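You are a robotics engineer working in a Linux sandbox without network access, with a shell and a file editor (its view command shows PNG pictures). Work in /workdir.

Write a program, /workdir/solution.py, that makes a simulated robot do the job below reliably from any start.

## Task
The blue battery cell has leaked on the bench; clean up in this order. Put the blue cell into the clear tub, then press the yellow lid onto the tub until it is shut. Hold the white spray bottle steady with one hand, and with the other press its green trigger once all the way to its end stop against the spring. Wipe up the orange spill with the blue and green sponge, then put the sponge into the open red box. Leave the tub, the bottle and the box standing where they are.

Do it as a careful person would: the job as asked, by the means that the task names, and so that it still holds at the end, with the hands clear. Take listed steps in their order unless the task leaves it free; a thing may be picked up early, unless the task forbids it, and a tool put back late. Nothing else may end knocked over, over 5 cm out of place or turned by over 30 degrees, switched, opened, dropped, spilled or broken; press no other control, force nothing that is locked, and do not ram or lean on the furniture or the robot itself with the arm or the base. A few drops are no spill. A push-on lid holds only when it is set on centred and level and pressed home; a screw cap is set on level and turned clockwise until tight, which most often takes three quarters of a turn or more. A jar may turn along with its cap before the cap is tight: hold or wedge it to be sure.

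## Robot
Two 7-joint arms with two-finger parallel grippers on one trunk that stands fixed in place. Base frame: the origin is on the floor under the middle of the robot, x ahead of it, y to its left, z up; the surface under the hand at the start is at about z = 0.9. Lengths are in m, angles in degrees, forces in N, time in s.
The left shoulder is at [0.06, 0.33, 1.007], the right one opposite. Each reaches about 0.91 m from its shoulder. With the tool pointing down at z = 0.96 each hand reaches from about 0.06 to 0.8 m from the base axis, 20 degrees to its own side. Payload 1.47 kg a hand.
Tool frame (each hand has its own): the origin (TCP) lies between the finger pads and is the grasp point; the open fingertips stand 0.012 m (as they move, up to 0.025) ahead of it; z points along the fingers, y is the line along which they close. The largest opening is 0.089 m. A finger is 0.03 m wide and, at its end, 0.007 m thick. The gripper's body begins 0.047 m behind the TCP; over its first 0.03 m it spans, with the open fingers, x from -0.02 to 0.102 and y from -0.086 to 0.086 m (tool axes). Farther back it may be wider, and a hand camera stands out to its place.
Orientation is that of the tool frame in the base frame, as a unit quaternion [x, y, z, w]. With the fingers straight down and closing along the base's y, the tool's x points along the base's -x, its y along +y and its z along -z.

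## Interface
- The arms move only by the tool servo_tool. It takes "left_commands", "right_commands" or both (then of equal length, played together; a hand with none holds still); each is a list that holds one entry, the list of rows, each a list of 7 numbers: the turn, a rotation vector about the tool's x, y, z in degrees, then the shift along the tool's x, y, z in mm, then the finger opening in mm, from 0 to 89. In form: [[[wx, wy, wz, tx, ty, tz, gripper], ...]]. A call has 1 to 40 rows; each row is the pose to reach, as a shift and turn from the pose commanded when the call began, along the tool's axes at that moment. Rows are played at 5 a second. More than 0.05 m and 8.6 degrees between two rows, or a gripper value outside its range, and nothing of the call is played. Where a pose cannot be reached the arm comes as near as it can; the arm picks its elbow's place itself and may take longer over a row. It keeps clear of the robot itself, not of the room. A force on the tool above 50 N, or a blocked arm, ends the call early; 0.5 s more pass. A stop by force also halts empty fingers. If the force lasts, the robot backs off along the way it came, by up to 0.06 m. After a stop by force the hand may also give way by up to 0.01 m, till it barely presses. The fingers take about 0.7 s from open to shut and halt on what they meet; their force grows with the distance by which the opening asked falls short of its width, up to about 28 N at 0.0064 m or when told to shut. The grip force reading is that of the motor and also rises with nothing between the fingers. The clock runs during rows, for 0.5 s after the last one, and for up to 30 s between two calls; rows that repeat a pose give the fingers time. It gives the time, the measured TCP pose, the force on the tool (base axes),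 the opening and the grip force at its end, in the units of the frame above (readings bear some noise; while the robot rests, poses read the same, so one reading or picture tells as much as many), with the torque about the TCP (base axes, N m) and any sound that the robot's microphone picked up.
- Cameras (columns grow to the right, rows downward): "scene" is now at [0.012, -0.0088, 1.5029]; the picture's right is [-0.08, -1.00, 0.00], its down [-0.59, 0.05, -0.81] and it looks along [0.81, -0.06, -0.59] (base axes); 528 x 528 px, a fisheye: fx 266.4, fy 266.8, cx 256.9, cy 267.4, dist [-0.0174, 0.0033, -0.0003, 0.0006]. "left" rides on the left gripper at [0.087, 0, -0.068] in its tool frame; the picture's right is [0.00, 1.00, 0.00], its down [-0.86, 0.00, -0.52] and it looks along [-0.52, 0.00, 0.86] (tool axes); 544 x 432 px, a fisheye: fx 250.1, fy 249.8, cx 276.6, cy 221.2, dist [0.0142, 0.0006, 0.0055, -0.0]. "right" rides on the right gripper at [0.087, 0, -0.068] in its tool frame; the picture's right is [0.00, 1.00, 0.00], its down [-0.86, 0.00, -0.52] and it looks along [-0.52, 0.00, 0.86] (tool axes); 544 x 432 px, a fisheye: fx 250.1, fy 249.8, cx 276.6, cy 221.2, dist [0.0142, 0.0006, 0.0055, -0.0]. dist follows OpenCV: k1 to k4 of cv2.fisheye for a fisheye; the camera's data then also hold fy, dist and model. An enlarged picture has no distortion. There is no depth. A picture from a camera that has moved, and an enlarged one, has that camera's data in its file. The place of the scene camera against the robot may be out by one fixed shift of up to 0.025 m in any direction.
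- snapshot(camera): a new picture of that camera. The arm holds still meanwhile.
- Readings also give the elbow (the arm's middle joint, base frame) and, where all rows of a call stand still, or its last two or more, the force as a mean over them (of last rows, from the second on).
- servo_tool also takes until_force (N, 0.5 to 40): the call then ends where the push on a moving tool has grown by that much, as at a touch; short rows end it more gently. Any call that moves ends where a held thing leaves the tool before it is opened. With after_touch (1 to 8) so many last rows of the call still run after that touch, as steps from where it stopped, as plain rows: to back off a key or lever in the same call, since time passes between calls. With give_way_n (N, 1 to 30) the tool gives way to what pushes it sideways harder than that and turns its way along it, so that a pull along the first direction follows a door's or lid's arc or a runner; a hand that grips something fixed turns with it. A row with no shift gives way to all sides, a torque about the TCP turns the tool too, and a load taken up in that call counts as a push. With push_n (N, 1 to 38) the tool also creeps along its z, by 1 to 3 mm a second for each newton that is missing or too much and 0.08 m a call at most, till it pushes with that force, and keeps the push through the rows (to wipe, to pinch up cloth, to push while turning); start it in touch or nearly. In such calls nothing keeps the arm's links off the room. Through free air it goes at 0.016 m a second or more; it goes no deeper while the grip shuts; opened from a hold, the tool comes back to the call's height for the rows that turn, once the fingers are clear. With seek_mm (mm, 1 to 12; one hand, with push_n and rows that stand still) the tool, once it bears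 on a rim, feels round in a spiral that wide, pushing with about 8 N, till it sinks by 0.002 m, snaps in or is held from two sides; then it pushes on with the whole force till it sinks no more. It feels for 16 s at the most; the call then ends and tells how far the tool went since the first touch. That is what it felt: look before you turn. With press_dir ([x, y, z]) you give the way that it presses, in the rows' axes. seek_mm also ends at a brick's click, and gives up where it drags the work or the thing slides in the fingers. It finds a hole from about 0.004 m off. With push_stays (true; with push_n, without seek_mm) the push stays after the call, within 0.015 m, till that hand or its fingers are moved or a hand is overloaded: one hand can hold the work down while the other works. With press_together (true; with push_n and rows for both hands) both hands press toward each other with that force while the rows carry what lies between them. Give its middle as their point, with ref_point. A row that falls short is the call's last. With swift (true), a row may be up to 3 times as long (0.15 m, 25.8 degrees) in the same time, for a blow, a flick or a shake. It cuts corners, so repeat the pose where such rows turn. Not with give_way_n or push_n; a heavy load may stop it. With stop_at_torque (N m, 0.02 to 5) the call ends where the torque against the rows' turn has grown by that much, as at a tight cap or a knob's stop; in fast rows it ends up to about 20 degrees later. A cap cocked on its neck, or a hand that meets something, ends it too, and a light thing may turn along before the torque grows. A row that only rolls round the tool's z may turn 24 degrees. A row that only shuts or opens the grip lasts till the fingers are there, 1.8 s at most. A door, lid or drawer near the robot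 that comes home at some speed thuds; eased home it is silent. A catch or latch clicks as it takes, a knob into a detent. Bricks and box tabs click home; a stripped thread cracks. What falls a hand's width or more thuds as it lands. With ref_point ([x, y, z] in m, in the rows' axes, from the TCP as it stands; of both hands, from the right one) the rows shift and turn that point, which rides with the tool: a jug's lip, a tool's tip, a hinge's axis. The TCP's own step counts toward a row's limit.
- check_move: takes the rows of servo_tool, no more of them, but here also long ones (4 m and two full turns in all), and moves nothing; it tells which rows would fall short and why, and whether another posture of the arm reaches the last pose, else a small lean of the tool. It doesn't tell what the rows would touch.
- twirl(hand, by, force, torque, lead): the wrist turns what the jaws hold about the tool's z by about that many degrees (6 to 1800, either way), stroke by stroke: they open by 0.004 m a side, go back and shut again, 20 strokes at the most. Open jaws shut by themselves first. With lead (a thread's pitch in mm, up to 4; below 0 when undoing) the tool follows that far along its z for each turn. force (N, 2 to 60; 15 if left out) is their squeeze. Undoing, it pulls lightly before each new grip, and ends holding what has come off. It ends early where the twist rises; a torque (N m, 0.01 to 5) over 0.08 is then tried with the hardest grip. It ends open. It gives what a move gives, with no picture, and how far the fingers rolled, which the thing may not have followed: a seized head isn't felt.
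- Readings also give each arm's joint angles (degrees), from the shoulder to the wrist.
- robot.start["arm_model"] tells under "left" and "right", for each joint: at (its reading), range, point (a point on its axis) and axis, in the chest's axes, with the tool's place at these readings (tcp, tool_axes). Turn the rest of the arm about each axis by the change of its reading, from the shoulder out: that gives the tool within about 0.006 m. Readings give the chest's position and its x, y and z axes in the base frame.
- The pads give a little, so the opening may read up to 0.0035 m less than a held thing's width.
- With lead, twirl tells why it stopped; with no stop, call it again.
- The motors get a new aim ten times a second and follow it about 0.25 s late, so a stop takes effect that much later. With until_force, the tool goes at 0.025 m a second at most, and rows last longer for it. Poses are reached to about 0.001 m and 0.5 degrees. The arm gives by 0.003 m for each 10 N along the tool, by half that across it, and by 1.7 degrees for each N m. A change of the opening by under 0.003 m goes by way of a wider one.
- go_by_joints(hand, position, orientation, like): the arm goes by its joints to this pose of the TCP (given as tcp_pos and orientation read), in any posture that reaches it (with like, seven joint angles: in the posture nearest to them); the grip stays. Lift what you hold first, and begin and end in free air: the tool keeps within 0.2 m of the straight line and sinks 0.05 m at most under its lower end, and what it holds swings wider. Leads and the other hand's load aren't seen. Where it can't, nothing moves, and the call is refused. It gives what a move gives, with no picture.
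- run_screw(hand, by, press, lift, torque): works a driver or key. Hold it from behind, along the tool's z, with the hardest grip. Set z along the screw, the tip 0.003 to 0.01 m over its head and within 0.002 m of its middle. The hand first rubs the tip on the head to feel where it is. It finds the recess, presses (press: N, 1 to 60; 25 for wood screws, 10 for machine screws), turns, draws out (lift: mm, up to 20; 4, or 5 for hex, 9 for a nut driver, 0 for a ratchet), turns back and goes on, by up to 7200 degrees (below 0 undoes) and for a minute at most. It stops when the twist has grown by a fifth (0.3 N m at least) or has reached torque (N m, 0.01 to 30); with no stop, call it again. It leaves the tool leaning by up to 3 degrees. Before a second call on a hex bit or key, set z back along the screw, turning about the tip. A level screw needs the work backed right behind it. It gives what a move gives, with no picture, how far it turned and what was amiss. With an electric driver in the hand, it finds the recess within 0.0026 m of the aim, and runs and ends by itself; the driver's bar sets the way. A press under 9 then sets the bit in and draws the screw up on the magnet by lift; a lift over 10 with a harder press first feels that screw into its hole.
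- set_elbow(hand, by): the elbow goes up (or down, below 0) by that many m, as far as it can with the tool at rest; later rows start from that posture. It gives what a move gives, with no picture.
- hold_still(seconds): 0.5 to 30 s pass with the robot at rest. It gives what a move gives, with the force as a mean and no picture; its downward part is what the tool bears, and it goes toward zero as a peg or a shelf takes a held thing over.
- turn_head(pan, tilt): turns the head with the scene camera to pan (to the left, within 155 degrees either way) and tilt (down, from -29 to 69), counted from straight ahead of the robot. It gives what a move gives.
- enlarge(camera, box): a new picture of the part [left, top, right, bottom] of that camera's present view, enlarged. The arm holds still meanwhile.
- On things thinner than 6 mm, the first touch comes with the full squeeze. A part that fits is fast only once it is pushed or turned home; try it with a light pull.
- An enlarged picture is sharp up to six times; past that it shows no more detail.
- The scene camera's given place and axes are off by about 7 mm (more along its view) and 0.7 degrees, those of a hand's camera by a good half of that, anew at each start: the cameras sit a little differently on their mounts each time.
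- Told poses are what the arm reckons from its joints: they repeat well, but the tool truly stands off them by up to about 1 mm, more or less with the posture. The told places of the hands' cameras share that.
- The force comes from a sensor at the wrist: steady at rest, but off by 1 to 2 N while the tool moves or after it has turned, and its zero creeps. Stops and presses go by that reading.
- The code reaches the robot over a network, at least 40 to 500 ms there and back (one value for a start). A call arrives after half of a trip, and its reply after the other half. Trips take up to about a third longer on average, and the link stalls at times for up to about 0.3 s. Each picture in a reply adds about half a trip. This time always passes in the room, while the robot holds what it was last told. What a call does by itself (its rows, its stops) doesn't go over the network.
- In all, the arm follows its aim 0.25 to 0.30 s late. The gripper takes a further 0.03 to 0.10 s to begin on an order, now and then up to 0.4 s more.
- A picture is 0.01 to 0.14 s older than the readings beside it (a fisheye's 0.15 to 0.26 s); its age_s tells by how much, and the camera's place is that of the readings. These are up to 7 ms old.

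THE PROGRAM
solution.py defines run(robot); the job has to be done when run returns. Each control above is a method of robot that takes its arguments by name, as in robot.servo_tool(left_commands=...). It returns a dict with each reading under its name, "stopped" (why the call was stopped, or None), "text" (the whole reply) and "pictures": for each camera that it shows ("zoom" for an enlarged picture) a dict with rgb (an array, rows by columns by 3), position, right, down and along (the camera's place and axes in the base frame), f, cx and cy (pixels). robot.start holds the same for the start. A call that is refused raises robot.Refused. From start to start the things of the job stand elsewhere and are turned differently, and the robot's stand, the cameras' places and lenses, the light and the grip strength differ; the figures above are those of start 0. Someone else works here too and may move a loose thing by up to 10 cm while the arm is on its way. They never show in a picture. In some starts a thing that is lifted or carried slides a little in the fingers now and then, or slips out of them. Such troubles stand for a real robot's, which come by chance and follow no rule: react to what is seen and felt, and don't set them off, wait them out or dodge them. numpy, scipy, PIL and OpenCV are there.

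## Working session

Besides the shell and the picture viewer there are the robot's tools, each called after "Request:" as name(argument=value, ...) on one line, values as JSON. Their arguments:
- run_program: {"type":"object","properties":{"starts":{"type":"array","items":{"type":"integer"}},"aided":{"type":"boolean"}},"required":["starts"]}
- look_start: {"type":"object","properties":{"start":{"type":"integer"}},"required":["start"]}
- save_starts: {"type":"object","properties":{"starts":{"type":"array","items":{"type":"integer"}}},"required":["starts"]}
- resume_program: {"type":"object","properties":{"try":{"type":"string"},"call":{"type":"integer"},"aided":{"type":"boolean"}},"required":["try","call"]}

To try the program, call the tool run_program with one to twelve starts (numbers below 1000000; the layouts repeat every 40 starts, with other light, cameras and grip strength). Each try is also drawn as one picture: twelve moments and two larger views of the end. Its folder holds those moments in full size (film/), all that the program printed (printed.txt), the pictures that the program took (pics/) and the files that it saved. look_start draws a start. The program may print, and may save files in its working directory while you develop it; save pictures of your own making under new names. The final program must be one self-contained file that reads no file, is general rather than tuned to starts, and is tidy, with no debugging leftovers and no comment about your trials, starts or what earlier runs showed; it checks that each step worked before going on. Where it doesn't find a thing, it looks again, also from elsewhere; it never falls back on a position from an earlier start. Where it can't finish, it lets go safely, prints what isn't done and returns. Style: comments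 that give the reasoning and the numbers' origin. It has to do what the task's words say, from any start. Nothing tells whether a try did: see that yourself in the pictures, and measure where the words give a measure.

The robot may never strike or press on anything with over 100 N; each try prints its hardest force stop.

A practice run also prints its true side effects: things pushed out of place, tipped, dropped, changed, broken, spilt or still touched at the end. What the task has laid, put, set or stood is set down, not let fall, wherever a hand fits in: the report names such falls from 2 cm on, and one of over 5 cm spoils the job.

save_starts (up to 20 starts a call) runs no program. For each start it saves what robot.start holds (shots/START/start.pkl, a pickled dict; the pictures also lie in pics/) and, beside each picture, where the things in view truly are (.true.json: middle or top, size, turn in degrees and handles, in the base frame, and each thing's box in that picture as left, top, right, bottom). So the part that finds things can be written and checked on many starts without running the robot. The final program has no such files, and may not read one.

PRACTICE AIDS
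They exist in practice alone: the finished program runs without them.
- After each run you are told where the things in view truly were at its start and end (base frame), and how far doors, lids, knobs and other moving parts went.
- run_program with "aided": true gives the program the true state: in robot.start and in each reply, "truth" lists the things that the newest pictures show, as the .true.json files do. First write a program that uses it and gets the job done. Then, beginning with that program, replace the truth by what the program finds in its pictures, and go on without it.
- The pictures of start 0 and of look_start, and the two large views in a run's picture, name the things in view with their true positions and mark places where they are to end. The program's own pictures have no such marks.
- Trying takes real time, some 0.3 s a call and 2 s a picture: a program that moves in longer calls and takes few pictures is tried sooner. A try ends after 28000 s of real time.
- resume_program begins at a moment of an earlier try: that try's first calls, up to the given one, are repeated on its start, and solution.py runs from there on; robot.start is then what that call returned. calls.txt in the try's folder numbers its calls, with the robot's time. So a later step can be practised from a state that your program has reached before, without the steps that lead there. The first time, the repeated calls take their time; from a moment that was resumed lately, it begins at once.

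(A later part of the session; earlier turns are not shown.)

```bash
cd /workdir; cat src/p00* src/p10* src/p20*
```

```text
"""Clean up after a leaked battery cell: tub the cell, shut the tub, spray, wipe, bin the sponge."""
import cv2
import numpy as np
from scipy import ndimage
from scipy.optimize import least_squares
from scipy.sparse.csgraph import dijkstra
from scipy.spatial.transform import Rotation


class Trouble(Exception):
    """A step did not go as planned; the message says what was seen or felt."""


class Refusal(Trouble):
    """The robot refused a call, and nothing moved."""


# ---------------------------------------------------------------- geometry

UP = np.array([0.0, 0.0, 1.0])
HANDS = ("left", "right")
OTHER = {"left": "right", "right": "left"}


def unit(v):
    v = np.asarray(v, float)
    return v / np.linalg.norm(v, axis=-1, keepdims=True)


def heading(az):
    """Level unit vector at an azimuth in degrees."""
    a = np.radians(az)
    return np.stack([np.cos(a), np.sin(a), 0.0 * a], -1)


def azimuth(v):
    v = np.asarray(v, float)
    return np.degrees(np.arctan2(v[..., 1], v[..., 0]))


def wrap(deg, period=360.0):
    return (deg + period / 2) % period - period / 2


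def at_height(p, z):
    return np.array([p[0], p[1], z])


def turn(axis, deg):
    """Rotation matrices about axis 0, 1 or 2, for one angle or an array of them."""
    a = np.radians(np.asarray(deg, float))
    i, j = (axis + 1) % 3, (axis + 2) % 3
    R = np.zeros(a.shape + (3, 3))
    R[..., axis, axis] = 1
    R[..., i, i] = R[..., j, j] = np.cos(a)
    R[..., j, i] = np.sin(a)
    R[..., i, j] = -np.sin(a)
    return R


def tool(az, tilt=0.0, roll=0.0):
    """Tool axes with the fingers leaning from straight down toward az. At roll 0 they close
    level and the camera hangs on the near, lower side; at roll 180 it rides on top."""
    return turn(2, az) @ turn(1, 180.0 - np.asarray(tilt, float)) @ turn(2, roll)


def apply(R, v):
    return np.einsum("...ij,...j->...i", R, v)


def grid(*axes):
    """Every combination of the given values, as one flat array per axis."""
    return [g.ravel() for g in np.meshgrid(*[np.asarray(a, float) for a in axes], indexing="ij")]


# ---------------------------------------------------------------- the arms

# The fingertips swing on 55 mm links: 12 mm ahead of the TCP when open, 25 mm at most.
def tip_ahead(opening):
    return -0.030 + np.sqrt(0.055 ** 2 - (opening / 2 - 0.009) ** 2)


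class Arm:
    """Kinematics of one arm, taken from the robot's own arm model. Joint angles are in degrees.
    Joints 1, 3, 5 and 7 roll about the stretched arm, joints 2, 4 and 6 bend it."""

    def __init__(self, model, chest):
        points, axes = np.array(model["point"]), unit(model["axis"])
        tcp = np.array(model["tcp"])
        for i, angle in enumerate(model["at"]):      # undo the readings: the arm stands straight up
            R = Rotation.from_rotvec(-angle * axes[i], degrees=True).as_matrix()
            points[i + 1:] = (points[i + 1:] - points[i]) @ R.T + points[i]
            axes[i + 1:] = axes[i + 1:] @ R.T
            tcp = R @ (tcp - points[i]) + points[i]
        self.shoulder = points[0] + chest
        self.sign = np.sign(axes.sum(1))
        self.upper, self.fore = points[3] - points[0], points[5] - points[3]
        self.wrist = tcp - points[5]
        self.low, self.high = np.array(model["range"]).T

    def frames(self, q):
        """Places and axes of the upper arm, the forearm, the wrist and the tool."""
        q = np.asarray(q, float) * self.sign
        R3 = turn(2, q[..., 0]) @ turn(1, q[..., 1]) @ turn(2, q[..., 2])
        elbow = self.shoulder + R3 @ self.upper
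        R4 = R3 @ turn(1, q[..., 3])
        wrist = elbow + R4 @ self.fore
        R6 = R4 @ turn(2, q[..., 4]) @ turn(1, q[..., 5])
        return [(self.shoulder + 0 * elbow, R3), (elbow, R4), (wrist, R6),
                (wrist + R6 @ self.wrist, R6 @ turn(2, q[..., 6] + 180))]

    def pose(self, q):
        return self.frames(q)[3]

    def solve(self, p, R, q7, bend, flip):
        """Joint angles (NaN where there are none) for TCP poses. Joint 7 fixes the elbow's
        place; bend and flip (+1 or -1) pick the branch at the wrist and at the shoulder."""
        R6 = R @ turn(2, -self.sign[6] * q7 - 180)
        reach = p - R6 @ self.wrist - self.shoulder
        a, b = np.linalg.norm(self.upper), np.linalg.norm(self.fore)
        straight = np.arctan2(self.upper[0], self.upper[2]) - np.arctan2(self.fore[0], self.fore[2])
        with np.errstate(invalid="ignore"):
            q4 = np.degrees(straight + np.arccos(((reach ** 2).sum(-1) - a * a - b * b) / (2 * a * b)))
            v4 = turn(1, -q4) @ self.upper + self.fore
            v6 = apply(np.swapaxes(R6, -1, -2), reach)
            q6 = np.degrees(bend * np.arccos(v4[..., 2] / np.hypot(v6[..., 0], v6[..., 2]))
                            - np.arctan2(v6[..., 0], v6[..., 2]))
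        q5 = azimuth(v4) - azimuth(apply(turn(1, q6), v6))
        R3 = R6 @ turn(1, -q6) @ turn(2, -q5) @ turn(1, -q4)
        q1 = np.degrees(np.arctan2(flip * R3[..., 1, 2], flip * R3[..., 0, 2]))
        q2 = flip * np.degrees(np.arccos(np.clip(R3[..., 2, 2], -1, 1)))
        q3 = np.degrees(np.arctan2(flip * R3[..., 2, 1], -flip * R3[..., 2, 0]))
        q = np.stack([q1, q2, q3, q4, q5, q6, self.sign[6] * q7 + 0 * q1], -1) * self.sign
        return wrap(q - 90.0 * (np.arange(7) == 3)) + 90.0 * (np.arange(7) == 3)

    def spare_reach(self, p, R):
        """How much farther the wrist could go, with joint 7 turned to the best, before the arm is nearly straight."""
        line = p - self.wrist[2] * R[..., 2] - self.shoulder
        along = (line * R[..., 2]).sum(-1)
        beside = np.linalg.norm(np.cross(line, R[..., 2]), axis=-1) - abs(self.wrist[0])
        return np.linalg.norm(self.upper) + np.linalg.norm(self.fore) - 0.007 - np.hypot(along, beside)

    def slack(self, q):
        """Degrees left to the nearest joint end; -1 where there is no solution."""
        return np.nan_to_num(np.minimum(q - self.low, self.high - q).min(-1), nan=-1.0)

    def follow(self, q, p, R):
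        """The postures that least joint motion takes from q to the nearby poses p, R, as the
        servo does, and the miss in m (a radian counts as 0.3 m)."""
        q = np.array(q, float)
        for step in range(7):
            f = self.frames(q)
            miss = np.concatenate([p - f[3][0], 0.3 * Rotation.from_matrix(
                R @ np.swapaxes(f[3][1], -1, -2)).as_rotvec()], -1)
            if step == 6 or np.abs(miss).max() < 2e-4:
                return q, np.linalg.norm(miss, axis=-1)
            axes = np.stack([UP + 0 * f[0][0], turn(2, q[..., 0] * self.sign[0])[..., 1], f[0][1][..., 2],
                             f[1][1][..., 1], f[1][1][..., 2], f[2][1][..., 1], f[2][1][..., 2]], -2)
            axes = axes * self.sign[:, None]
            arms = f[3][0][..., None, :] - np.stack([f[i][0] for i in (0, 0, 0, 1, 2, 2, 3)], -2)
            J = np.concatenate([np.cross(axes, arms), 0.3 * axes], -1)
            gram = np.swapaxes(J, -1, -2) @ J + 2e-5 * np.eye(6)
            q += np.clip(np.degrees((J @ np.linalg.solve(gram, miss[..., None]))[..., 0]), -20, 20)

# ---------------------------------------------------------------- room for the arms

def hand_spheres(opening):
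    """Spheres (x, y, z, radius) that cover the hand, in tool axes, the finger plates first. The
    body and the camera get 5 mm to spare, the fingers none, since they come close to things."""
    tip, y = tip_ahead(opening), opening / 2
    plates = [(0.0115, y + 0.0035, tip - 0.0035, 0.0035), (0.0105, y + 0.0045, tip - 0.018, 0.005),
              (0.0105, y + 0.0045, tip - 0.033, 0.005)]
    links = [(0.010, y + 0.010, tip - 0.048, 0.008), (0.006, y + 0.019, tip - 0.064, 0.011)]
    sides = [(0, 0.044 + y / 2, -0.080, 0.016), (0, 0.030, -0.070, 0.027), (0, 0.021, -0.103, 0.038)]
    middle = [(0, 0, -0.070, 0.027), (0, 0, -0.140, 0.049), (0, 0, -0.185, 0.052),
              (0.092, 0, -0.079, 0.026), (0.062, 0, -0.106, 0.016)]
    return np.array([(a * x, b * y, z, r) for x, y, z, r in plates + links for a in (1, -1) for b in (1, -1)]
                    + [(x, b * y, z, r) for x, y, z, r in sides for b in (1, -1)] + middle)


# Spheres round the upper arm, the forearm and the wrist, fitted to their outlines plus 1 cm.
LINK_SPHERES = [np.array([(0, 0, 0.10, 0.11), (0, 0, 0.20, 0.07)]),
                np.array([(0, 0, 0, 0.095), (-0.04, 0, 0.06, 0.095), (-0.0775, 0, 0.13, 0.07),
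                          (-0.0775, 0, 0.20, 0.06), (-0.0775, 0, 0.27, 0.07)]),
                np.array([(0, 0, 0, 0.072), (-0.076, 0, -0.003, 0.068)])]
NO_LOAD = np.zeros((0, 4))


def placed(spheres, p, R):
    """Spheres given in a frame, as (..., n, 4) in the base frame."""
    centres = p[..., None, :] + spheres[:, :3] @ np.swapaxes(R, -1, -2)
    return np.concatenate([centres, np.broadcast_to(spheres[:, 3:], centres.shape[:-1] + (1,))], -1)


def gap(a, b):
    """Least distance between two sets of spheres."""
    p, q = a[..., :3], b[..., :3]
    square = (p * p).sum(-1)[..., :, None] + (q * q).sum(-1)[..., None, :] - 2 * p @ np.swapaxes(q, -1, -2)
    return (np.sqrt(np.abs(square)) - a[..., :, None, 3] - b[..., None, :, 3]).min((-1, -2))


class Solid:
    """A block with rounded upright edges (so also a cylinder); with a wall it is a tube."""

    def __init__(self, centre, axes, half, corner=0.0, wall=0.0):
        self.centre, self.axes, self.half = np.asarray(centre, float), axes, np.asarray(half, float)
        self.corner, self.wall = corner, wall

    def distance(self, P):
        q = np.abs((P - self.centre) @ self.axes) - self.half
        x, y, z = q[..., 0] + self.corner, q[..., 1] + self.corner, q[..., 2]
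        side = np.hypot(np.maximum(x, 0), np.maximum(y, 0)) + np.minimum(np.maximum(x, y), 0) - self.corner
        if self.wall:
            side = np.abs(side + self.wall / 2) - self.wall / 2
        return np.hypot(np.maximum(side, 0), np.maximum(z, 0)) + np.minimum(np.maximum(side, z), 0)

    def moved(self, p, R=np.eye(3)):
        return Solid(p + R @ self.centre, R @ self.axes, self.half, self.corner, self.wall)

    def outline(self):
        """Points round the lower and the upper face."""
        way = heading(np.arange(7.5, 360, 15) if self.corner else np.arange(45, 360, 90))
        rim = np.sign(way) * (self.half - self.corner) + self.corner * way
        return self.centre + np.vstack([rim - self.half[2] * UP, rim + self.half[2] * UP]) @ self.axes.T


def block(x, y, z, corner=0.0, wall=0.0):
    """A solid from its extents; a single number stands for that much to either side."""
    low, high = np.array([(-e, e) if np.isscalar(e) else e for e in (x, y, z)]).T
    return Solid((low + high) / 2, np.eye(3), (high - low) / 2, corner, wall)


def drum(radius, z, wall=0.0):
    return block(radius, radius, z, radius, wall)


class Planner:
    """Finds postures and ways that keep clear of the named obstacles and of the robot itself."""

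    def __init__(self, rig):
        self.rig = rig
        self.obstacles = {}
        self.random = np.random.default_rng(0)
        # The head's pole, the unseen room behind, the plate that carries the arms, and their feet.
        self.trunk = [drum(0.045, (0, 1.6)), block((-2, -0.32), 2, (0, 3)), block(0.16, 0.45, (0, 0.76))]
        self.trunk += [drum(0.07, (-1, 0.05)).moved(arm.shoulder) for arm in rig.arms.values()]

    def room(self, spheres, skip=(), more=()):
        """Least distance from the spheres to the obstacles."""
        solids = [s for name, group in self.obstacles.items() if name not in skip for s in group]
        sets = spheres.reshape(-1, *spheres.shape[-2:])
        middle = sets[..., :3].mean(1)
        size = (np.linalg.norm(sets[..., :3] - middle[:, None], axis=-1) + sets[..., 3]).max(1)
        room = np.ones(len(sets))
        for solid in solids + list(more):
            d = solid.distance(middle) - size      # beyond 5 cm this bound will do
            near = d < np.minimum(room, 0.05)
            d[near] = (solid.distance(sets[near, :, :3]) - sets[near, :, 3]).min(1)
            room = np.minimum(room, d)
        return room.reshape(spheres.shape[:-2])

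    def body(self, hand, q, opening, load=NO_LOAD):
        """Spheres of the three links and of the hand with its load."""
        frames = self.rig.arms[hand].frames(q)
        return ([placed(s, *f) for s, f in zip(LINK_SPHERES, frames)]
                + [placed(np.vstack([hand_spheres(opening), load]), *frames[3])])

    def standing(self, hand):
        """Spheres of an arm as it stands now."""
        return np.concatenate(self.body(hand, self.rig.joints(hand), self.rig.opening[hand]))

    def hand_room(self, p, R, opening, load=NO_LOAD, skip=(), other=None):
        """Room round a hand; skip names what its fingers and its load may touch."""
        own = hand_spheres(opening)
        near, rest = placed(np.vstack([own[:12], load]), p, R), placed(own[12:], p, R)
        d = np.minimum(self.room(near, skip, self.trunk), self.room(rest, (), self.trunk))
        return d if other is None else np.minimum(d, gap(np.concatenate([near, rest], -2), other))

    def arm_room(self, hand, q, other):
        upper, fore, wrist, fist = self.body(hand, q, 0.089)
        fist = fist[..., -11:, :]
        links = np.concatenate([fore, wrist], -2)
        d = np.minimum(self.room(upper[..., 1:, :], (), self.trunk[:1]), self.room(links, (), self.trunk))
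        if other is not None:
            d = np.minimum(d, gap(np.concatenate([upper, links], -2), other))
        # The spheres are generous, so the arm may come 15 mm into its own.
        folded = np.minimum(gap(np.concatenate([wrist, fist], -2), upper), gap(fist, fore[..., :4, :]))
        return np.minimum(d, folded + 0.015)

    def postures(self, hand, p, R):
        """All postures, 12 degrees of joint 7 apart, for each of the poses: pose index, angles."""
        q7, bend, flip = grid(np.arange(-162, 163, 12), (-1, 1), (-1, 1))
        arm = self.rig.arms[hand]
        q = arm.solve(p[:, None], R[:, None], q7, bend, flip)
        index, branch = np.nonzero(arm.slack(q) > 6)
        return index, q[index, branch]

    def strain(self, hand, q, room):
        """How awkward a posture is: little room, a joint near its end, a straight or low elbow, a
        wrist that is straight or bent the unusual way."""
        arm = self.rig.arms[hand]
        return (np.maximum(0, 1 - room / 0.04) ** 2 + np.maximum(0, 1 - arm.slack(q) / 30) ** 2
                + np.maximum(0, 1 - (q[..., 3] - 23) / 25) ** 2 + np.clip(1 - q[..., 5] / 35, 0, 1.2)
                + 2 * np.maximum(0, 1.15 - arm.frames(q)[1][0][..., 2]))

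    def reach(self, hand, poses, opening, cost=0.0, load=NO_LOAD, skip=(), other="standing", keep=4, tries=250):
        """Picks among candidates, each a short run of straight moves. poses lists the run's
        (places, axes), the hardest to reach first. Gives (cost, candidate, postures along the
        run) for the best few."""
        arm = self.rig.arms[hand]
        other = self.standing(OTHER[hand]) if isinstance(other, str) else other
        count = max(max(np.size(p) // 3, np.size(R) // 9) for p, R in poses)
        poses = [(np.broadcast_to(p, (count, 3)), np.broadcast_to(R, (count, 3, 3))) for p, R in poses]
        cost = np.broadcast_to(cost, count).astype(float)
        alive, room = np.nonzero(np.isfinite(cost))[0], np.ones(count)
        for p, R in poses:
            alive = alive[arm.spare_reach(p[alive], R[alive]) > -0.005]
            room[alive] = np.minimum(room[alive], self.hand_room(p[alive], R[alive], opening, load, skip, other))
            alive = alive[room[alive] > 0]
        cost += np.maximum(0, 1 - room / 0.02) ** 2
        alive = alive[np.argsort(cost[alive], kind="stable")]
        found = []
        for chunk in np.split(alive, range(tries, len(alive), tries)):
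            if len(chunk) and (len(found) < keep or cost[chunk[0]] < found[0][0] - 0.6):
                found += self._runs(hand, [(p[chunk], R[chunk]) for p, R in poses], cost[chunk], chunk, other, keep)
                found.sort(key=lambda f: f[0])
        return found[:keep]

    def _runs(self, hand, poses, cost, names, other, keep):
        arm = self.rig.arms[hand]
        index, q = self.postures(hand, *poses[0])
        if not len(q):
            return []
        room = self.arm_room(hand, q, other)
        travel = np.linalg.norm(q - self.rig.joints(hand), axis=-1) / 500
        rank = np.where(room > 0, cost[index] + travel + self.strain(hand, q, room), np.inf)
        best = np.argsort(rank)[:400 + 4 * keep]
        best = best[np.isfinite(rank[best])]
        index, q, travel = index[best], q[best], travel[best]
        worst, run = self.strain(hand, q, room[best]), [q]
        for (p0, R0), (p1, R1) in zip(poses, poses[1:]):
            if not len(q):
                return []
            steps = int(np.linalg.norm(p1 - p0, axis=-1).max() / 0.06) + 1
            swing = Rotation.from_matrix(np.swapaxes(R0[index], -1, -2) @ R1[index]).as_rotvec()
            for s in np.arange(1, steps + 1) / steps:
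                before = q
                q, miss = arm.follow(q, (p0 + s * (p1 - p0))[index], R0[index] @ Rotation.from_rotvec(s * swing).as_matrix())
                room = self.arm_room(hand, q, other)
                fine = (miss < 5e-4) & (room > 0) & (arm.slack(q) > 4) & (np.abs(q - before).max(-1) < 45)
                worst = np.where(fine, np.maximum(worst, self.strain(hand, q, room)), np.inf)
            run.append(q)
        total, found = cost[index] + travel + worst, {}
        for i in np.argsort(total):
            if np.isfinite(total[i]) and len(found) < keep:      # one posture of each kind per candidate
                kind = (index[i], *(q[i, [0, 4, 5]] // (120, 180, 180)))
                found.setdefault(kind, (total[i], names[index[i]], [q[i] for q in run]))
        return list(found.values())

    def way(self, hand, goal, load, bench):
        """Postures between which the joints can go straight to the goal: the shortest way through
        random postures, each leg checked only when it is wanted. None if there is no way. A load
        stays over the bench if it can, since what falls to the floor is out of reach."""
        arm, opening = self.rig.arms[hand], self.rig.opening[hand]
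        other = self.standing(OTHER[hand])

        def room(q):
            p, R = arm.pose(q)
            d = np.minimum(self.hand_room(p, R, opening, load, (), other), self.arm_room(hand, q, other))
            return np.minimum(d, bench.inside(p + R @ load[:, :3].mean(0)) / 3) if len(load) and bench and margin > 0.01 else d

        def passable(a, b):
            q = np.linspace(nodes[a], nodes[b], int(np.abs(nodes[a] - nodes[b]).max() / 2.5) + 3)
            p = arm.pose(q)[0]
            wanted = np.minimum(ends[0] + 0.1 * np.linalg.norm(p - tips[0], axis=1),
                                ends[1] + 0.1 * np.linalg.norm(p - tips[1], axis=1)) - 0.003
            return bool(np.all(room(q) > np.minimum(wanted, margin)))

        nodes, margin = np.array([self.rig.joints(hand), goal]), 0.02
        ends, tips = room(nodes), arm.pose(nodes)[0]
        if passable(0, 1):
            return [goal]
        for spread, margin in ((15, 0.02), (35, 0.015), (60, 0.008)):
            # Raised and drawn-back copies of both ends are the likeliest stops; the rest is random.
            p, R = arm.pose(nodes[:2])
            shifts = [0.06 * UP, 0.14 * UP, 0.25 * UP, -0.07 * R[:, :, 2], 0.1 * (UP - R[:, :, 2])]
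            eased = np.vstack([arm.follow(nodes[:2], p + shift, R)[0] for shift in shifts])
            pairs = eased[self.random.integers(len(eased), size=(2, 400))]
            share = self.random.random((400, 1))
            extra = np.vstack([eased, share * pairs[0] + (1 - share) * pairs[1] + self.random.normal(0, spread, (400, 7))])
            extra = extra[(arm.slack(extra) > 5) & (room(extra) > margin)]
            nodes = np.vstack([nodes[:2], extra[:130]])
            length = np.linalg.norm((nodes[:, None] - nodes) * [1, 1, 1, 1, 0.6, 0.6, 0.4], axis=-1) + 25
            checked = set()
            for _ in range(350):
                total, before = dijkstra(length, indices=0, return_predecessors=True)
                if not np.isfinite(total[1]):
                    break
                chain = [1]
                while chain[0] != 0:
                    chain.insert(0, before[chain[0]])
                for a, b in zip(chain, chain[1:]):
                    if (a, b) not in checked and not passable(a, b):
                        length[a, b] = length[b, a] = 0      # no edge
                        break
                    checked.add((a, b))
                else:
                    return list(nodes[chain[1:]])
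        return None
```

```bash
cd /workdir; cat src/p30* src/p40* src/p45* src/p50*
```

```text
# ---------------------------------------------------------------- driving the robot

class Rig:
    """The robot's controls, in base-frame poses, with the latest readings."""

    def __init__(self, robot):
        self.robot, self.state = robot, robot.start
        chest = np.array(robot.start["chest position"])
        self.arms = {h: Arm(robot.start["arm_model"][h], chest) for h in HANDS}
        self.opening = {h: min(0.089, robot.start[h + "_grip_width"]) for h in HANDS}
        self.aim = {h: self.pose(h) for h in HANDS}      # rows count from the commanded pose

    def call(self, name, **arguments):
        try:
            reply = getattr(self.robot, name)(**arguments)
        except self.robot.Refused as refusal:
            raise Refusal(f"{name} was refused: {refusal}") from None
        if "left_tcp_pos" in reply:
            self.state = reply
        return reply

    def pose(self, hand):
        return (np.array(self.state[hand + "_tcp_pos"]),
                Rotation.from_quat(self.state[hand + "_orientation"]).as_matrix())

    def joints(self, hand):
        return np.array(self.state[hand + "_joint angles"])

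    def force(self, hand):
        return np.array(self.state[hand + "_force"])

    def width(self, hand):
        return self.state[hand + "_grip_width"]

    def rows(self, poses, **options):
        """Plays up to 40 poses (place, axes, opening) per hand; tells why the call was stopped, if it was."""
        for hand, run in poses.items():
            p0, R0 = self.aim[hand]
            options[hand + "_commands"] = [[[*Rotation.from_matrix(R0.T @ R).as_rotvec(degrees=True).tolist(),
                                             *(1000 * R0.T @ (p - p0)).tolist(), float(np.clip(1000 * g, 0, 89))] for p, R, g in run]]
        reply = self.call("servo_tool", **options)
        for hand, run in poses.items():
            self.opening[hand] = run[-1][2]
            # After a stop or a row that fell short the robot counts from where the hand is.
            self.aim[hand] = self.pose(hand) if reply["stopped"] or "out of reach" in reply["text"] else run[-1][:2]
        return reply["stopped"]

    def glide(self, hand, *stops, opening=None, speed=0.15, rest=0, **options):
        """Straight moves through places or (place, axes), at five rows a second."""
        p0, R0 = self.aim[hand]
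        opening = self.opening[hand] if opening is None else opening
        poses = []
        for stop in stops:
            p1, R1 = stop if isinstance(stop, tuple) else (stop, R0)
            swing = Rotation.from_matrix(R0.T @ R1).as_rotvec()
            n = int(max(np.linalg.norm(p1 - p0) * 5 / speed, np.degrees(np.linalg.norm(swing)) / 7)) + 1
            poses += [(p0 + s * (p1 - p0), R0 @ Rotation.from_rotvec(s * swing).as_matrix(), opening)
                      for s in np.arange(1, n + 1) / n]
            p0, R0 = p1, R1
        poses += [(p0, R0, opening)] * rest
        for first in range(0, len(poses), 40):
            stopped = self.rows({hand: poses[first:first + 40]}, **options)
            if stopped:
                return stopped
        return None

    def move(self, hand, *stops, **options):
        """A glide that is expected to meet nothing."""
        stopped = self.glide(hand, *stops, **options)
        if stopped:
            raise Trouble(stopped)

    def fingers(self, hand, opening):
        """Sets the opening and waits for the fingers; gives the width that they came to."""
        self.rows({hand: [(*self.aim[hand], opening)]})
        return self.width(hand)

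    def swing(self, hand, goal):
        """Goes straight to a posture by the joints; tells whether the arm kept to that line. The
        robot picks the posture for a pose itself, and only from near by is its pick the one meant;
        hence pieces of 50 degrees. A piece that it refuses is played as rows."""
        arm, start = self.arms[hand], self.joints(hand)
        for q in np.linspace(start, goal, int(np.abs(goal - start).max() / 50) + 2)[1:]:
            p, R = arm.pose(q)
            try:
                stopped = self.call("go_by_joints", hand=hand, position=p.tolist(), like=q.tolist(),
                                    orientation=Rotation.from_matrix(R).as_quat().tolist())["stopped"]
                self.aim[hand] = self.pose(hand)
            except Refusal:
                stopped = self.glide(hand, *zip(*arm.pose(np.linspace(self.joints(hand), q, 6)[1:])), speed=0.2)
            if stopped:
                raise Trouble(stopped)
            if np.abs(self.joints(hand) - q).max() > 14 or np.linalg.norm(self.pose(hand)[0] - p) > 0.01:
                return False
        return True

# ---------------------------------------------------------------- the things

BENCH = 0.9                 # height of the bench top, as given with the task
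LID_RADIUS, LID_HEIGHT = 0.053, 0.0095
TUB_RADIUS, TUB_HEIGHT = 0.049, 0.082
SHUT_HEIGHT = 0.086         # the lid's top when it is home
FLOOR = 0.003               # thickness of the tub's and the box's floor
BOX_HINGE = np.array([0.0, 0.053, 0.062]), turn(0, 75)      # its lid stands open by 105 degrees

# Coloured parts of each thing in its own axes, measured on the things. The cell and the sponge,
# which may come to lie another way up, count from their middle, the others from their foot.
# The bottle counts from under its neck, with x toward the trigger.
PARTS = {
    "cell": [("blue", drum(0.009, 0.032))] + [("metal", drum(0.009, (z - 0.0003, z + 0.0003))) for z in (-0.0323, 0.0323)],
    "tub": [("clear", drum(TUB_RADIUS, (0, TUB_HEIGHT), wall=0.003))],
    "lid": [("yellow", drum(LID_RADIUS, (0, LID_HEIGHT)))],
    "sponge": [("blue", block(0.047, 0.032, (-0.016, 0.007), 0.008)), ("green", block(0.047, 0.032, (0.007, 0.016), 0.008))],
    "box": [("red", block(0.075, 0.050, (0, 0.060), wall=0.003)),
            ("red", block(0.077, (0, 0.104), (-0.004, 0)).moved(*BOX_HINGE)),
            ("metal", block(0.040, (0.050, 0.100), (-0.030, -0.004)).moved(*BOX_HINGE))],
    "bottle": [("label", block(0.051, 0.029, (0, 0.115), 0.024)), ("white", block(0.041, 0.026, (0.115, 0.145), 0.022)),
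               ("white", block(0.027, 0.020, (0.145, 0.170), 0.019)), ("white", drum(0.014, (0.170, 0.208))),
               ("green", drum(0.016, (0.208, 0.228))), ("green", drum(0.0105, (0.228, 0.240))),
               ("white", block((-0.041, 0.046), 0.012, (0.240, 0.271))), ("white", block((-0.041, -0.02), 0.012, (0.228, 0.240))),
               ("green", block((0.046, 0.060), 0.008, (0.251, 0.268))), ("green", block((0.037, 0.046), 0.007, (0.197, 0.245)))],
}


def balls(xs, ys, zs, radius):
    return np.column_stack([*grid(xs, ys, zs), np.full(len(xs) * len(ys) * len(zs), radius)])


def ring(radius, z=0.0, count=72):
    return radius * heading(np.arange(count) * 360 / count) + z * UP


# Spheres that fill what is carried. A squeezed sponge spreads at its ends, so its corners get 2 mm more.
FILLING = {
    "cell": balls([0], [0], np.linspace(-0.024, 0.024, 4), 0.0095),
    "lid": np.column_stack([np.vstack([ring(0.048, 0.005, 24), ring(0.025, 0.005, 8)]), np.full(32, 0.005)]),
    "sponge": np.vstack([balls([-0.032, 0, 0.032], [-0.017, 0.017], [0], 0.016),
                         balls([-0.043, 0.043], [-0.028, 0, 0.028], [-0.011, 0.011], 0.005)]),
}


class Thing:
    """A thing of the job at a place, with its axes."""

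    def __init__(self, name, p, R):
        self.name, self.p, self.R = name, np.asarray(p, float), R

    def parts(self):
        return [(colour, solid.moved(self.p, self.R)) for colour, solid in PARTS[self.name]]

    def solids(self):
        return [solid for _, solid in self.parts()]

    def middle(self):
        return self.p + {"bottle": 0.22, "tub": TUB_HEIGHT, "box": 0.06}.get(self.name, 0.0) * UP

    def turned(self, yaw):
        """The thing's axes after turns about the vertical."""
        return turn(2, yaw) @ self.R


class Bench:
    """The bench top: a rectangle with its middle, its axes and its half sides."""

    def __init__(self, middle, yaw, half):
        self.p, self.R, self.half = at_height(middle, BENCH), turn(2, yaw), np.asarray(half, float)

    def inside(self, P):
        """How far points lie within the nearest edge."""
        return (self.half - np.abs((P - self.p) @ self.R)[..., :2]).min(-1)

    def edge_spots(self, inset):
        """Spots along all edges, that far inside, and the azimuth that leads inward from each."""
        spots, inward = [], []
        for axis, side in ((0, -1), (0, 1), (1, -1), (1, 1)):
            out, length = side * self.R[:, axis], self.half[1 - axis] - 0.08
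            for t in np.arange(-length, length, 0.04):
                spots.append(self.p + (self.half[axis] - inset) * out + t * self.R[:, 1 - axis])
                inward.append(azimuth(-out))
        return np.array(spots), np.array(inward)

    def solids(self):
        """The top, 4 cm thick, and the frame and drawers under it, which stand 2 cm back."""
        x, y = self.half
        return [solid.moved(self.p, self.R) for solid in (block(x, y, (-0.04, 0)), block(x - 0.02, y, (-BENCH, -0.04)))]

# ---------------------------------------------------------------- pictures

# Hue, its tolerance (degrees) and half the saturation of each colour, with the bench made grey.
# The tolerances shut out the lime cells in the tray and the teal of the analyser.
COLOURS = {"red": (2, 13, 0.35), "orange": (28, 10, 0.24), "yellow": (52, 13, 0.25),
           "green": (128, 26, 0.20), "blue": (218, 12, 0.24)}


def sight_spheres(opening):
    """Spheres that cover all that a hand hides; its camera is left out."""
    spheres = hand_spheres(opening)[:-2]
    return np.vstack([spheres, spheres[:20] * (0, 1, 1, 1)]) + (0, 0, 0, 0.006)


class View:
    """A hand camera's picture: where points show in it, and its layers. These are the brightness,
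    how much each pixel has of each colour, and "free", which is 0 where the given spheres hide the room."""

    def __init__(self, picture, shift, spheres):
        self.p = np.array(picture["position"]) + shift
        self.R = np.column_stack([picture["right"], picture["down"], picture["along"]])
        self.focal, self.centre = np.array([picture["f"], picture["fy"]]), np.array([picture["cx"], picture["cy"]])
        self.bulge = [*picture["dist"][::-1], 1.0]
        # Most of what a camera sees here is grey, so the median tint is the camera's own.
        rgb = picture["rgb"].astype(np.float32)
        plain = rgb[(rgb.min(-1) > 50) & (rgb.max(-1) < 250)]
        rgb /= (np.median(plain / plain.mean(-1, keepdims=True), 0) * np.percentile(plain.mean(-1), 60)).astype(np.float32)
        hue, saturation, value = cv2.split(cv2.cvtColor(rgb, cv2.COLOR_RGB2HSV))
        # The hue of black is noise, and that of overexposed white is the tint's opposite.
        saturation *= np.clip(value / 0.3, 0, 1) * np.clip((250 - picture["rgb"].min(-1).astype(np.float32)) / 40, 0, 1)
        self.layers = {name: np.clip((wide - np.abs(wrap(hue - middle))) / 5 + 0.5, 0, 1) * np.clip(1.5 * saturation / half - 1, 0, 1)
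                       for name, (middle, wide, half) in COLOURS.items()}
        grey = rgb.mean(-1)
        slope = np.hypot(*np.gradient(blur(grey, 1)))      # an edge is what stands out from the grain
        self.layers.update(grey=grey, tint=saturation, edge=slope ** 2 / (slope ** 2 + 4 * np.median(slope[value > 0.5]) ** 2))
        rows, columns = value.shape
        rays = self.rays(np.dstack(np.meshgrid(np.arange(1.5, columns, 4), np.arange(1.5, rows, 4))))
        toward = spheres[:, :3] - self.p
        blocked = rays @ toward.T > np.sqrt(np.maximum((toward ** 2).sum(-1) - spheres[:, 3] ** 2, 0))
        free = ~blocked.any(-1) & (rays @ self.R[:, 2] > 0.5)      # the lens's circle ends at 62 degrees
        self.layers["free"] = cv2.resize(free.astype(np.float32), (columns, rows))

    def project(self, P):
        d = (P - self.p) @ self.R
        aside = np.hypot(d[..., 0], d[..., 1]) + 1e-9
        angle = np.arctan2(aside, d[..., 2])
        return self.centre + self.focal * d[..., :2] * (angle * np.polyval(self.bulge, angle ** 2) / aside)[..., None]

    def rays(self, pixels):
        xy = (pixels - self.centre) / self.focal
        angle = bent = np.linalg.norm(xy, axis=-1, keepdims=True) + 1e-9
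        for _ in range(4):
            angle = bent / np.polyval(self.bulge, angle ** 2)
        return np.concatenate([xy * np.sin(angle) / bent, np.cos(angle)], -1) @ self.R.T

    def sample(self, P, *names):
        """Layers at a sheet of points, (rows, columns, 3); 0 beyond the picture."""
        where = self.project(P).astype(np.float32)
        return [cv2.remap(self.layers[name], where, None, cv2.INTER_LINEAR) for name in names]

    def blobs(self, colour):
        """Lines of sight to the largest patches of a colour."""
        _, _, stats, centres = cv2.connectedComponentsWithStats((self.layers[colour] * self.layers["free"] > 0.5).astype(np.uint8))
        order = 1 + np.argsort(-stats[1:, cv2.CC_STAT_AREA])[:12]
        return self.rays(centres[order[stats[order, cv2.CC_STAT_AREA] > 10]])


def sheet(middle, half, step):
    """A level square of points, x along its rows' index and y along its columns'."""
    ticks = np.arange(-round(half / step), round(half / step) + 1) * step
    return middle + np.dstack([*np.meshgrid(ticks, ticks, indexing="ij"), np.zeros((len(ticks),) * 2)])


def blur(image, sigma):
    return cv2.GaussianBlur(image, (0, 0), sigma)


def climb(score, start, steps):
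    """The best point near the start, by grids of seven points a side with these steps."""
    best = np.array(start, float)
    for step in steps:
        near = best + np.column_stack(grid(*[np.arange(-3, 4)] * len(best))) * step
        best = near[score(near).argmax()]
    return best


# Edges that outline an open finger for its camera, in mm of tool axes: both ends and the way outward.
FINGER_EDGES = [((14.5, 47, 11), (14.5, 52, 11), (0, 0, 1)), ((14.5, 52.5, 9), (14.5, 52.5, -3), (0, 1, 0)),
                ((11, 44.5, 10), (-11, 44.5, 10), (0, -1, 0)), ((-14, 44.5, 7), (-14, 44.5, -17), (0, -1, 0))]


def mount_error(views, p, R):
    """How far a hand's camera truly stands from its given place, in tool axes: the shift that puts
    the outline of the open fingers where its views show it. p, R is the tool's pose in the first
    view. The brightest of all views has the black fingers against a bright ground."""
    views[0].layers["bright"] = blur(np.minimum(np.max([view.layers["grey"] for view in views], 0), 0.9), 1)
    edges = [(np.linspace(a, b, 6) * (1, side, 1), np.tile(out, (6, 1)) * (1, side, 1)) for a, b, out in FINGER_EDGES for side in (1, -1)]
    points, out = (np.vstack(column) / 1000 for column in zip(*edges))

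    def contrast(shifts):
        outside, inside = (views[0].sample(p + (points + side * out - shifts[:, None]) @ R.T, "bright")[0] for side in (1, -1))
        return (outside - inside).mean(1)

    return climb(contrast, np.zeros(3), (0.003, 0.001, 0.0005, 0.0002))
```

```bash
cd /workdir; cat src/p52* src/p54* src/p60*
```

```text
# ---------------------------------------------------------------- finding the coloured things

PATCH = 112                         # side of the small pictures in which things are fitted
ON_BENCH, ANY_WAY = [0, 1, 5], [0, 1, 2, 3, 4, 5]     # what may vary: shifts along x, y, z, turns about them


def coloured(thing):
    """The middle of the thing's coloured parts and the radius that they fill."""
    points = np.vstack([solid.outline() for colour, solid in thing.parts() if colour in COLOURS])
    middle = (points.min(0) + points.max(0)) / 2
    return middle, np.linalg.norm(points - middle, axis=1).max()


class Patch:
    """The surroundings of a thing in one view, as a pinhole camera aimed at it would show them."""

    def __init__(self, view, thing):
        middle, radius = coloured(thing)
        self.p, ahead = view.p, unit(middle - view.p)
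        right = unit(np.cross(view.R[:, 1], ahead))
        self.R = np.column_stack([right, np.cross(ahead, right), ahead])
        spread = np.tan(np.arcsin(min(0.85, (1.15 * radius + 0.02) / np.linalg.norm(middle - view.p))))
        self.focal = PATCH / 2 / spread
        self.detail = view.focal[0] / self.focal      # true pixels per pixel of the patch
        ticks = (np.arange(PATCH) - PATCH / 2) / self.focal
        self.colours = sorted({colour for colour, _ in PARTS[thing.name] if colour in COLOURS})
        self.free, *layers = view.sample(view.p + np.dstack([*np.meshgrid(ticks, ticks), np.ones((PATCH, PATCH))]) @ self.R.T,
                                         "free", *self.colours)
        self.seen = np.array(layers) * self.free

    def paint(self, parts):
        """What the layers would be, given the parts' colours, solids and outlines; far parts are painted first."""
        canvas = np.zeros((2 * PATCH, 2 * PATCH), np.uint8)
        for colour, _, outline in sorted(parts, key=lambda part: -part[1].distance(self.p)):
            d = (outline - self.p) @ self.R
            corners = 2 * (d[:, :2] / np.maximum(d[:, 2:], 0.02) * self.focal + PATCH / 2) + 0.5
            cv2.fillConvexPoly(canvas, cv2.convexHull((16 * corners).round().astype(np.int32)),
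                               self.colours.index(colour) + 1 if colour in self.colours else 0, shift=4)
        return self.free * [cv2.resize((canvas == i + 1).astype(np.float32), (PATCH, PATCH)) for i in range(len(self.colours))]


def painted(thing, patches):
    parts = [(colour, solid, solid.outline()) for colour, solid in thing.parts()]
    return [patch.paint(parts) for patch in patches]


def match(thing, views):
    """How well the thing, so placed, agrees with the views, from 0 to 1: the overlap of its colours
    with those seen in and closely round it. A thing that hardly shows gets little."""
    patches = [Patch(view, thing) for view in views]
    both = either = 0.0
    for patch, drawn in zip(patches, painted(thing, patches)):
        near = blur(drawn.max(0), 3) > 0.05
        both += patch.detail * np.minimum(drawn, patch.seen).sum()
        either += patch.detail * (np.maximum(drawn, patch.seen) * near).sum()
    return both / (either + 20)


def fit(thing, views, freedom, blurs=(5, 3, 2, 1, 1), axes=np.eye(3)):
    """Moves the thing, within its freedom along and about the axes, till it looks as in the views:
    Gauss-Newton steps on ever less blurred pictures. What the views leave open stays as it was."""
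    patches = [patch for patch in (Patch(view, thing) for view in views) if patch.free.any()]
    size = coloured(thing)[1]

    def moved(by):
        step = np.zeros(6)
        step[freedom] = by
        return Thing(thing.name, thing.p + axes @ step[:3], Rotation.from_rotvec(axes @ step[3:] / size).as_matrix() @ thing.R)

    for sigma in blurs if patches else ():
        nudge = 0.012 * size * (1 + sigma)
        drawn, *nudged = (painted(moved(by), patches) for by in np.vstack([np.zeros(len(freedom)), nudge * np.eye(len(freedom))]))
        normal, pull = 20 / size ** 2 * np.eye(len(freedom)), 0.0
        for i, patch in enumerate(patches):
            for c, seen in enumerate(patch.seen):
                # Blurred once more, the same colour beside the thing counts only as far as the blur reaches.
                slopes = np.array([blur(other[i][c] - drawn[i][c], sigma).ravel() for other in nudged]) / nudge
                miss = blur(seen - drawn[i][c], sigma).ravel() + 0.0
                normal, pull = normal + patch.detail * slopes @ slopes.T, pull + patch.detail * slopes @ miss
        thing = moved(np.clip(np.linalg.solve(normal, pull), -0.3 * size, 0.3 * size))
    return thing


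def resting(name):
    """The ways a thing can lie: the height of its origin over the bench, and its axes."""
    def turns(R, period):
        return turn(2, np.arange(0, period, 30)) @ R

    ways = {"lid": [(0, [np.eye(3)]), (SHUT_HEIGHT - LID_HEIGHT, [np.eye(3)])],
            "cell": [(0.0325, [np.eye(3)]), (0.009, turns(turn(1, 90), 180))],
            "sponge": [(0.016, turns(np.eye(3), 180)), (0.016, turns(turn(0, 180), 180)),
                       (0.033, turns(turn(0, 90), 360)), (0.048, turns(turn(1, 90), 360))]}
    return [(z, R) for z, axes in ways.get(name, [(0, turns(np.eye(3), 360))]) for R in axes]


def freedom_of(thing):
    return [0, 1] if thing.name == "lid" or thing.name == "cell" and standing(thing) else ON_BENCH


def search(name, views, allowed):
    """Tries the thing, lying in every way, with each of its parts on each patch of that part's
    colour. Gives the best fit at an allowed place, and its match."""
    parts = [(colour, solid.centre) for colour, solid in PARTS[name] if colour in COLOURS]
    ways, guesses = resting(name), []
    for colour, centre in parts:
        for view in views:
            rays = view.blobs(colour)
            for z, R in ways:
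                offset = R @ centre
                places = view.p + rays * (BENCH + z + offset[2] - view.p[2]) / np.minimum(rays[:, 2:], -0.1) - offset
                guesses += [Thing(name, at_height(p, BENCH + z), R) for p in places[allowed(places)]]
    if not guesses:
        return None, 0.0
    # A quick vote first: in how many views do the parts' middles fall on their colours?
    votes = sum(view.sample(np.array([[g.p + g.R @ centre] for g in guesses]), colour)[0][:, 0] for colour, centre in parts for view in views)
    distinct = {}
    for i in np.argsort(-votes):
        distinct.setdefault((*(guesses[i].p / 0.015).round(), *guesses[i].R.ravel().round(1)), guesses[i])
    likely = sorted(list(distinct.values())[:120], key=lambda thing: -match(thing, views))[:6]
    fits = [fit(fit(thing, views, freedom_of(thing), (7, 5, 3)), views, freedom_of(thing)) for thing in likely]
    return max(((thing, match(thing, views)) for thing in fits), key=lambda found: found[1])

# ---------------------------------------------------------------- finding the tub

# The tub has no colour of its own, but three level circles show: radius, height, and weight.
# They are its rim, its label's upper edge and its foot.
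TUB_CIRCLES = [(0.048, TUB_HEIGHT, 1.0), (0.047, 0.070, 0.3), (0.0428, 0.003, 1.0)]


def find_tub(views, middle, half, step, allowed):
    """The place within a square where edges run best along the tub's circles, and the share of
    the circles that they cover. Doubled angles make an edge count whichever side is brighter."""
    places = sheet(at_height(middle, BENCH), half + 0.055, step)
    offsets = sheet(np.zeros(3), 0.055, step)
    twice = 2 * np.radians(azimuth(offsets))
    score, shown = 0.0, 0.0
    for radius, z, weight in TUB_CIRCLES:
        band = np.exp(-0.5 * ((np.linalg.norm(offsets, axis=-1) - radius) / (0.0005 + 0.7 * step)) ** 2)
        cosine = sine = seen = 0.0
        for view in views:
            grey, edge, free, tint = view.sample(places + z * UP, "grey", "edge", "free", "tint")
            slopes = np.gradient(blur(grey, max(0.8, 0.001 / step)))
            angle, edge = 2 * np.arctan2(slopes[1], slopes[0]), edge * free * (blur(tint, 0.002 / step) < 0.15)
            cosine, sine, seen = cosine + edge * np.cos(angle), sine + edge * np.sin(angle), seen + free
        band *= weight / band.sum()
        score += cv2.filter2D(cosine, -1, band * np.cos(twice)) + cv2.filter2D(sine, -1, band * np.sin(twice))
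        shown += cv2.filter2D(seen, -1, band)
    score *= allowed(places) & (np.abs(places - middle)[..., :2].max(-1) <= half)
    score /= np.maximum(shown, 0.6 * len(views) * sum(weight for *_, weight in TUB_CIRCLES))
    best = np.unravel_index(score.argmax(), score.shape)
    find_tub.score, find_tub.places = score, places
    return Thing("tub", places[best], np.eye(3)), float(score[best])

# ---------------------------------------------------------------- looking, going, picking, putting

CAMERA = np.array([0.087, 0.0, -0.068])     # a hand's camera in its tool axes
OPEN = 0.089


class Job:
    """What the robot knows of the bench, and the moves that all steps share."""

    def __init__(self, robot):
        self.rig = Rig(robot)
        self.plan = Planner(self.rig)
        self.eyes = Eyes(self.rig)
        self.things, self.bench, self.spill, self.sprayed = {}, None, None, False
        self.held = dict.fromkeys(HANDS)      # per hand: the thing, in tool axes
        self.rest = {}
        # Till the bench has been seen, the hands stay over anything as tall as the bottle.
        self.plan.obstacles["bench"] = [block((0.2, 2), 2, (0, BENCH + 0.3))]

    def note(self, thing):
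        self.things[thing.name] = thing
        self.plan.obstacles[thing.name] = thing.solids()

    def load(self, hand):
        held = self.held[hand]
        return NO_LOAD if held is None else placed(FILLING[held.name], held.p, held.R)

    def holder(self, name):
        return next((hand for hand in HANDS if self.held[hand] and self.held[hand].name == name), None)

    def holds(self, hand):
        """The cell and the lid keep the fingers apart; the sponge, which gives, shows as 3 to 5 N of grip force."""
        name = self.held[hand].name
        low, high = {"cell": (0.012, 0.024), "lid": (0.004, 0.013), "sponge": (0.030, 0.065)}[name]
        return low < self.rig.width(hand) < high and self.rig.state[hand + "_finger_force"] > 1.0

    def check_hold(self, hand):
        if not self.holds(hand):
            raise Trouble(f"the {self.held[hand].name} is not in the fingers")

    def back_off(self, hand):
        """Takes a hand 6 cm up or back, whichever way has more room, unless it is in the open."""
        arm, (p, R) = self.rig.arms[hand], self.rig.pose(hand)
        ways = unit([UP, -R[:, 2], UP - R[:, 2], UP + unit(arm.shoulder - p)])
        steps = p + np.array([0, 0.02, 0.04, 0.06])[:, None, None] * ways
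        room = self.plan.hand_room(steps, np.broadcast_to(R, steps.shape + (3,)), self.rig.opening[hand], self.load(hand))
        if room[0, 0] < 0.03:
            score = np.minimum(room, 0.04).sum(0) - (arm.spare_reach(steps[-1], R) < 0) * 0.03
            self.rig.glide(hand, steps[-1, score.argmax()], until_force=12)

    def go(self, hand, found, what):
        """Goes to the last posture of the first of the found runs to which there is a way; gives
        that run's candidate. Where the arm strays from the way, it is planned anew from there."""
        for _, candidate, postures in found:
            for _ in range(3):
                way = self.plan.way(hand, postures[-1], self.load(hand), self.bench)
                if way is None:
                    break
                if all(self.rig.swing(hand, q) for q in way):
                    return candidate
        raise Trouble(f"the {hand} hand finds no way {what}")

    def park(self, hand):
        """Draws an arm back to its own side, out of the other's way and the head's view."""
        if hand not in self.rest:
            side = 1 if hand == "left" else -1
            x, y, az = grid((0.16, 0.22, 0.28), (0.38, 0.44, 0.50), (-30, 0, 30, 60))
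            places = np.column_stack([x, side * y, 0 * x + BENCH + 0.42])
            self.rest[hand] = self.plan.reach(hand, [(places, tool(side * az))], OPEN, 3 * (x - y), other=None)
        if not any(np.abs(self.rig.joints(hand) - postures[0]).max() < 15 for _, _, postures in self.rest[hand]):
            self.go(hand, self.rest[hand], "to its parking place")

    def parked(self, hand):
        """Spheres of an arm at its parking place."""
        return np.concatenate(self.plan.body(hand, self.rest[hand][0][2][0], OPEN))

    def alone(self, hand, poses, opening, cost=0.0, keep=1, **options):
        """Plans for one arm as if the other were parked."""
        return self.plan.reach(hand, poses, opening, cost, other=self.parked(OTHER[hand]), keep=keep, **options)

    def nearer(self, p):
        return min(HANDS, key=lambda hand: np.linalg.norm(p - self.rig.arms[hand].shoulder))

    def face(self, hand, target, distance=0.22, skip=(), unlike=()):
        """Sets a hand's camera over a point, as steeply as it can, and gives the picture. The point
        lies 20 degrees off the tool's z, or 5 past a load; the fingers begin at 45. unlike lists
        tool axes from which the new ones should differ."""
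        az, lean, roll = grid(np.arange(0, 360, 30), (1, 20, 35, 50), np.arange(0, 360, 30))
        sight = tool(az, lean, roll)
        R = sight @ turn(1, 5 if self.held[hand] else 20)
        line = target - np.linspace(0.03, distance, 8)[:, None] * sight[:, None, :, 2]
        hidden = self.plan.room(np.concatenate([line, np.full(line.shape[:2] + (1,), 0.015)], -1), ("bench", *skip)) < 0
        cost = lean / 40 + 3.0 * hidden
        for before in unlike:
            cost = cost + 1.5 * np.maximum(0, R[:, :, 0] @ before[:, 0] + 0.5)
        self.park(OTHER[hand])
        # An empty hand gets room to open there.
        load = self.load(hand) if self.held[hand] else hand_spheres(OPEN)[:20] + (0, 0, 0, 0.008)
        self.go(hand, self.plan.reach(hand, [(line[:, -1] - R @ CAMERA, R)], self.rig.opening[hand], cost, load), "to a viewpoint")
        return self.eyes.view(hand)

    def lookout(self):
        """Raises both hands over the near part of the bench; gives their pictures and the head's."""
        for hand in HANDS:
            p = self.rig.pose(hand)[0]
            if p[2] < BENCH + 0.38 and self.bench is None:
                self.rig.move(hand, at_height(p, BENCH + 0.39))
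        for hand in sorted(HANDS, key=lambda h: -abs(self.rig.pose(h)[0][1])):
            side = 1 if hand == "left" else -1
            x, az = grid((0.36, 0.30), (0, -15, 15))
            places = np.column_stack([x, 0 * x + side * 0.3, 0 * x + BENCH + 0.44])
            found = self.plan.reach(hand, [(places, tool(az))], self.rig.opening[hand], np.abs(az) / 30 - 5 * x, self.load(hand))
            self.go(hand, found, "to its lookout")
        return [self.eyes.view(hand) for hand in HANDS]

    def spot(self, name, views):
        """Finds a thing in these pictures and notes it; tells how far it is from where it was."""
        thing = locate(name, views, self)
        if thing is None:
            raise Trouble(f"the {name} is not where it was")
        shift = np.linalg.norm(thing.p - self.things[name].p)
        self.note(thing)
        return shift

    def inspect(self, name, hand=None, distance=0.22):
        """Looks at a thing from close by, and again if it has been moved out of the picture's middle."""
        for _ in range(3):
            target = self.things[name].middle()
            view = self.face(hand or self.nearer(target), target, distance, (name,))
            if self.spot(name, [view]) < 0.04:
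                break
        return view

    def approach(self, hand, name, runs, opening, skip):
        """runs(thing) offers runs of poses at a thing, and their costs. Goes to the last pose of
        the best. Someone may have moved the thing meanwhile, so it is looked at once more from
        there; gives the run as that look corrects it."""
        self.park(OTHER[hand])
        for _ in range(4):
            before = self.things[name]
            poses, cost = runs(before)
            i = self.go(hand, self.plan.reach(hand, poses, opening, cost, self.load(hand), skip), f"to the {name}")
            shift = self.spot(name, [self.eyes.view(hand)])
            if shift < 0.02 and np.trace(before.R.T @ self.things[name].R) > 2.95:      # 13 degrees
                return [(p[i], R[i]) for p, R in runs(self.things[name])[0]]
        raise Trouble(f"the {name} does not stay put")

    def take(self, hand, name, squeeze):
        """Shuts the fingers on a thing and notes how it lies in the hand."""
        thing, (p, R) = self.things[name], self.rig.pose(hand)
        self.rig.fingers(hand, squeeze)
        self.held[hand] = Thing(name, R.T @ (thing.p - p), R.T @ thing.R)
        del self.plan.obstacles[name]

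    def let_go(self, hand, opening):
        """Opens the fingers and notes the thing where they leave it."""
        held, (p, R) = self.held[hand], self.rig.pose(hand)
        self.rig.fingers(hand, opening)
        self.held[hand] = None
        self.note(Thing(held.name, p + R @ held.p, R @ held.R))

    def lower(self, hand, p, force=2.0, beyond=0.006):
        """Goes straight down to where the hand or its load should touch; tells whether it did."""
        self.rig.move(hand, p + 0.015 * UP, speed=0.06, rest=1)
        return bool(self.rig.glide(hand, p - beyond * UP, speed=0.012, until_force=force))


def first(found, what):
    if not found:
        raise Trouble(f"there is no {what}")
    return found[0]


def holding(held, p, R):
    """Tool poses that bring a held thing, given in tool axes, to the poses p, R."""
    R = R @ held.R.T
    return p - R @ held.p, R
```

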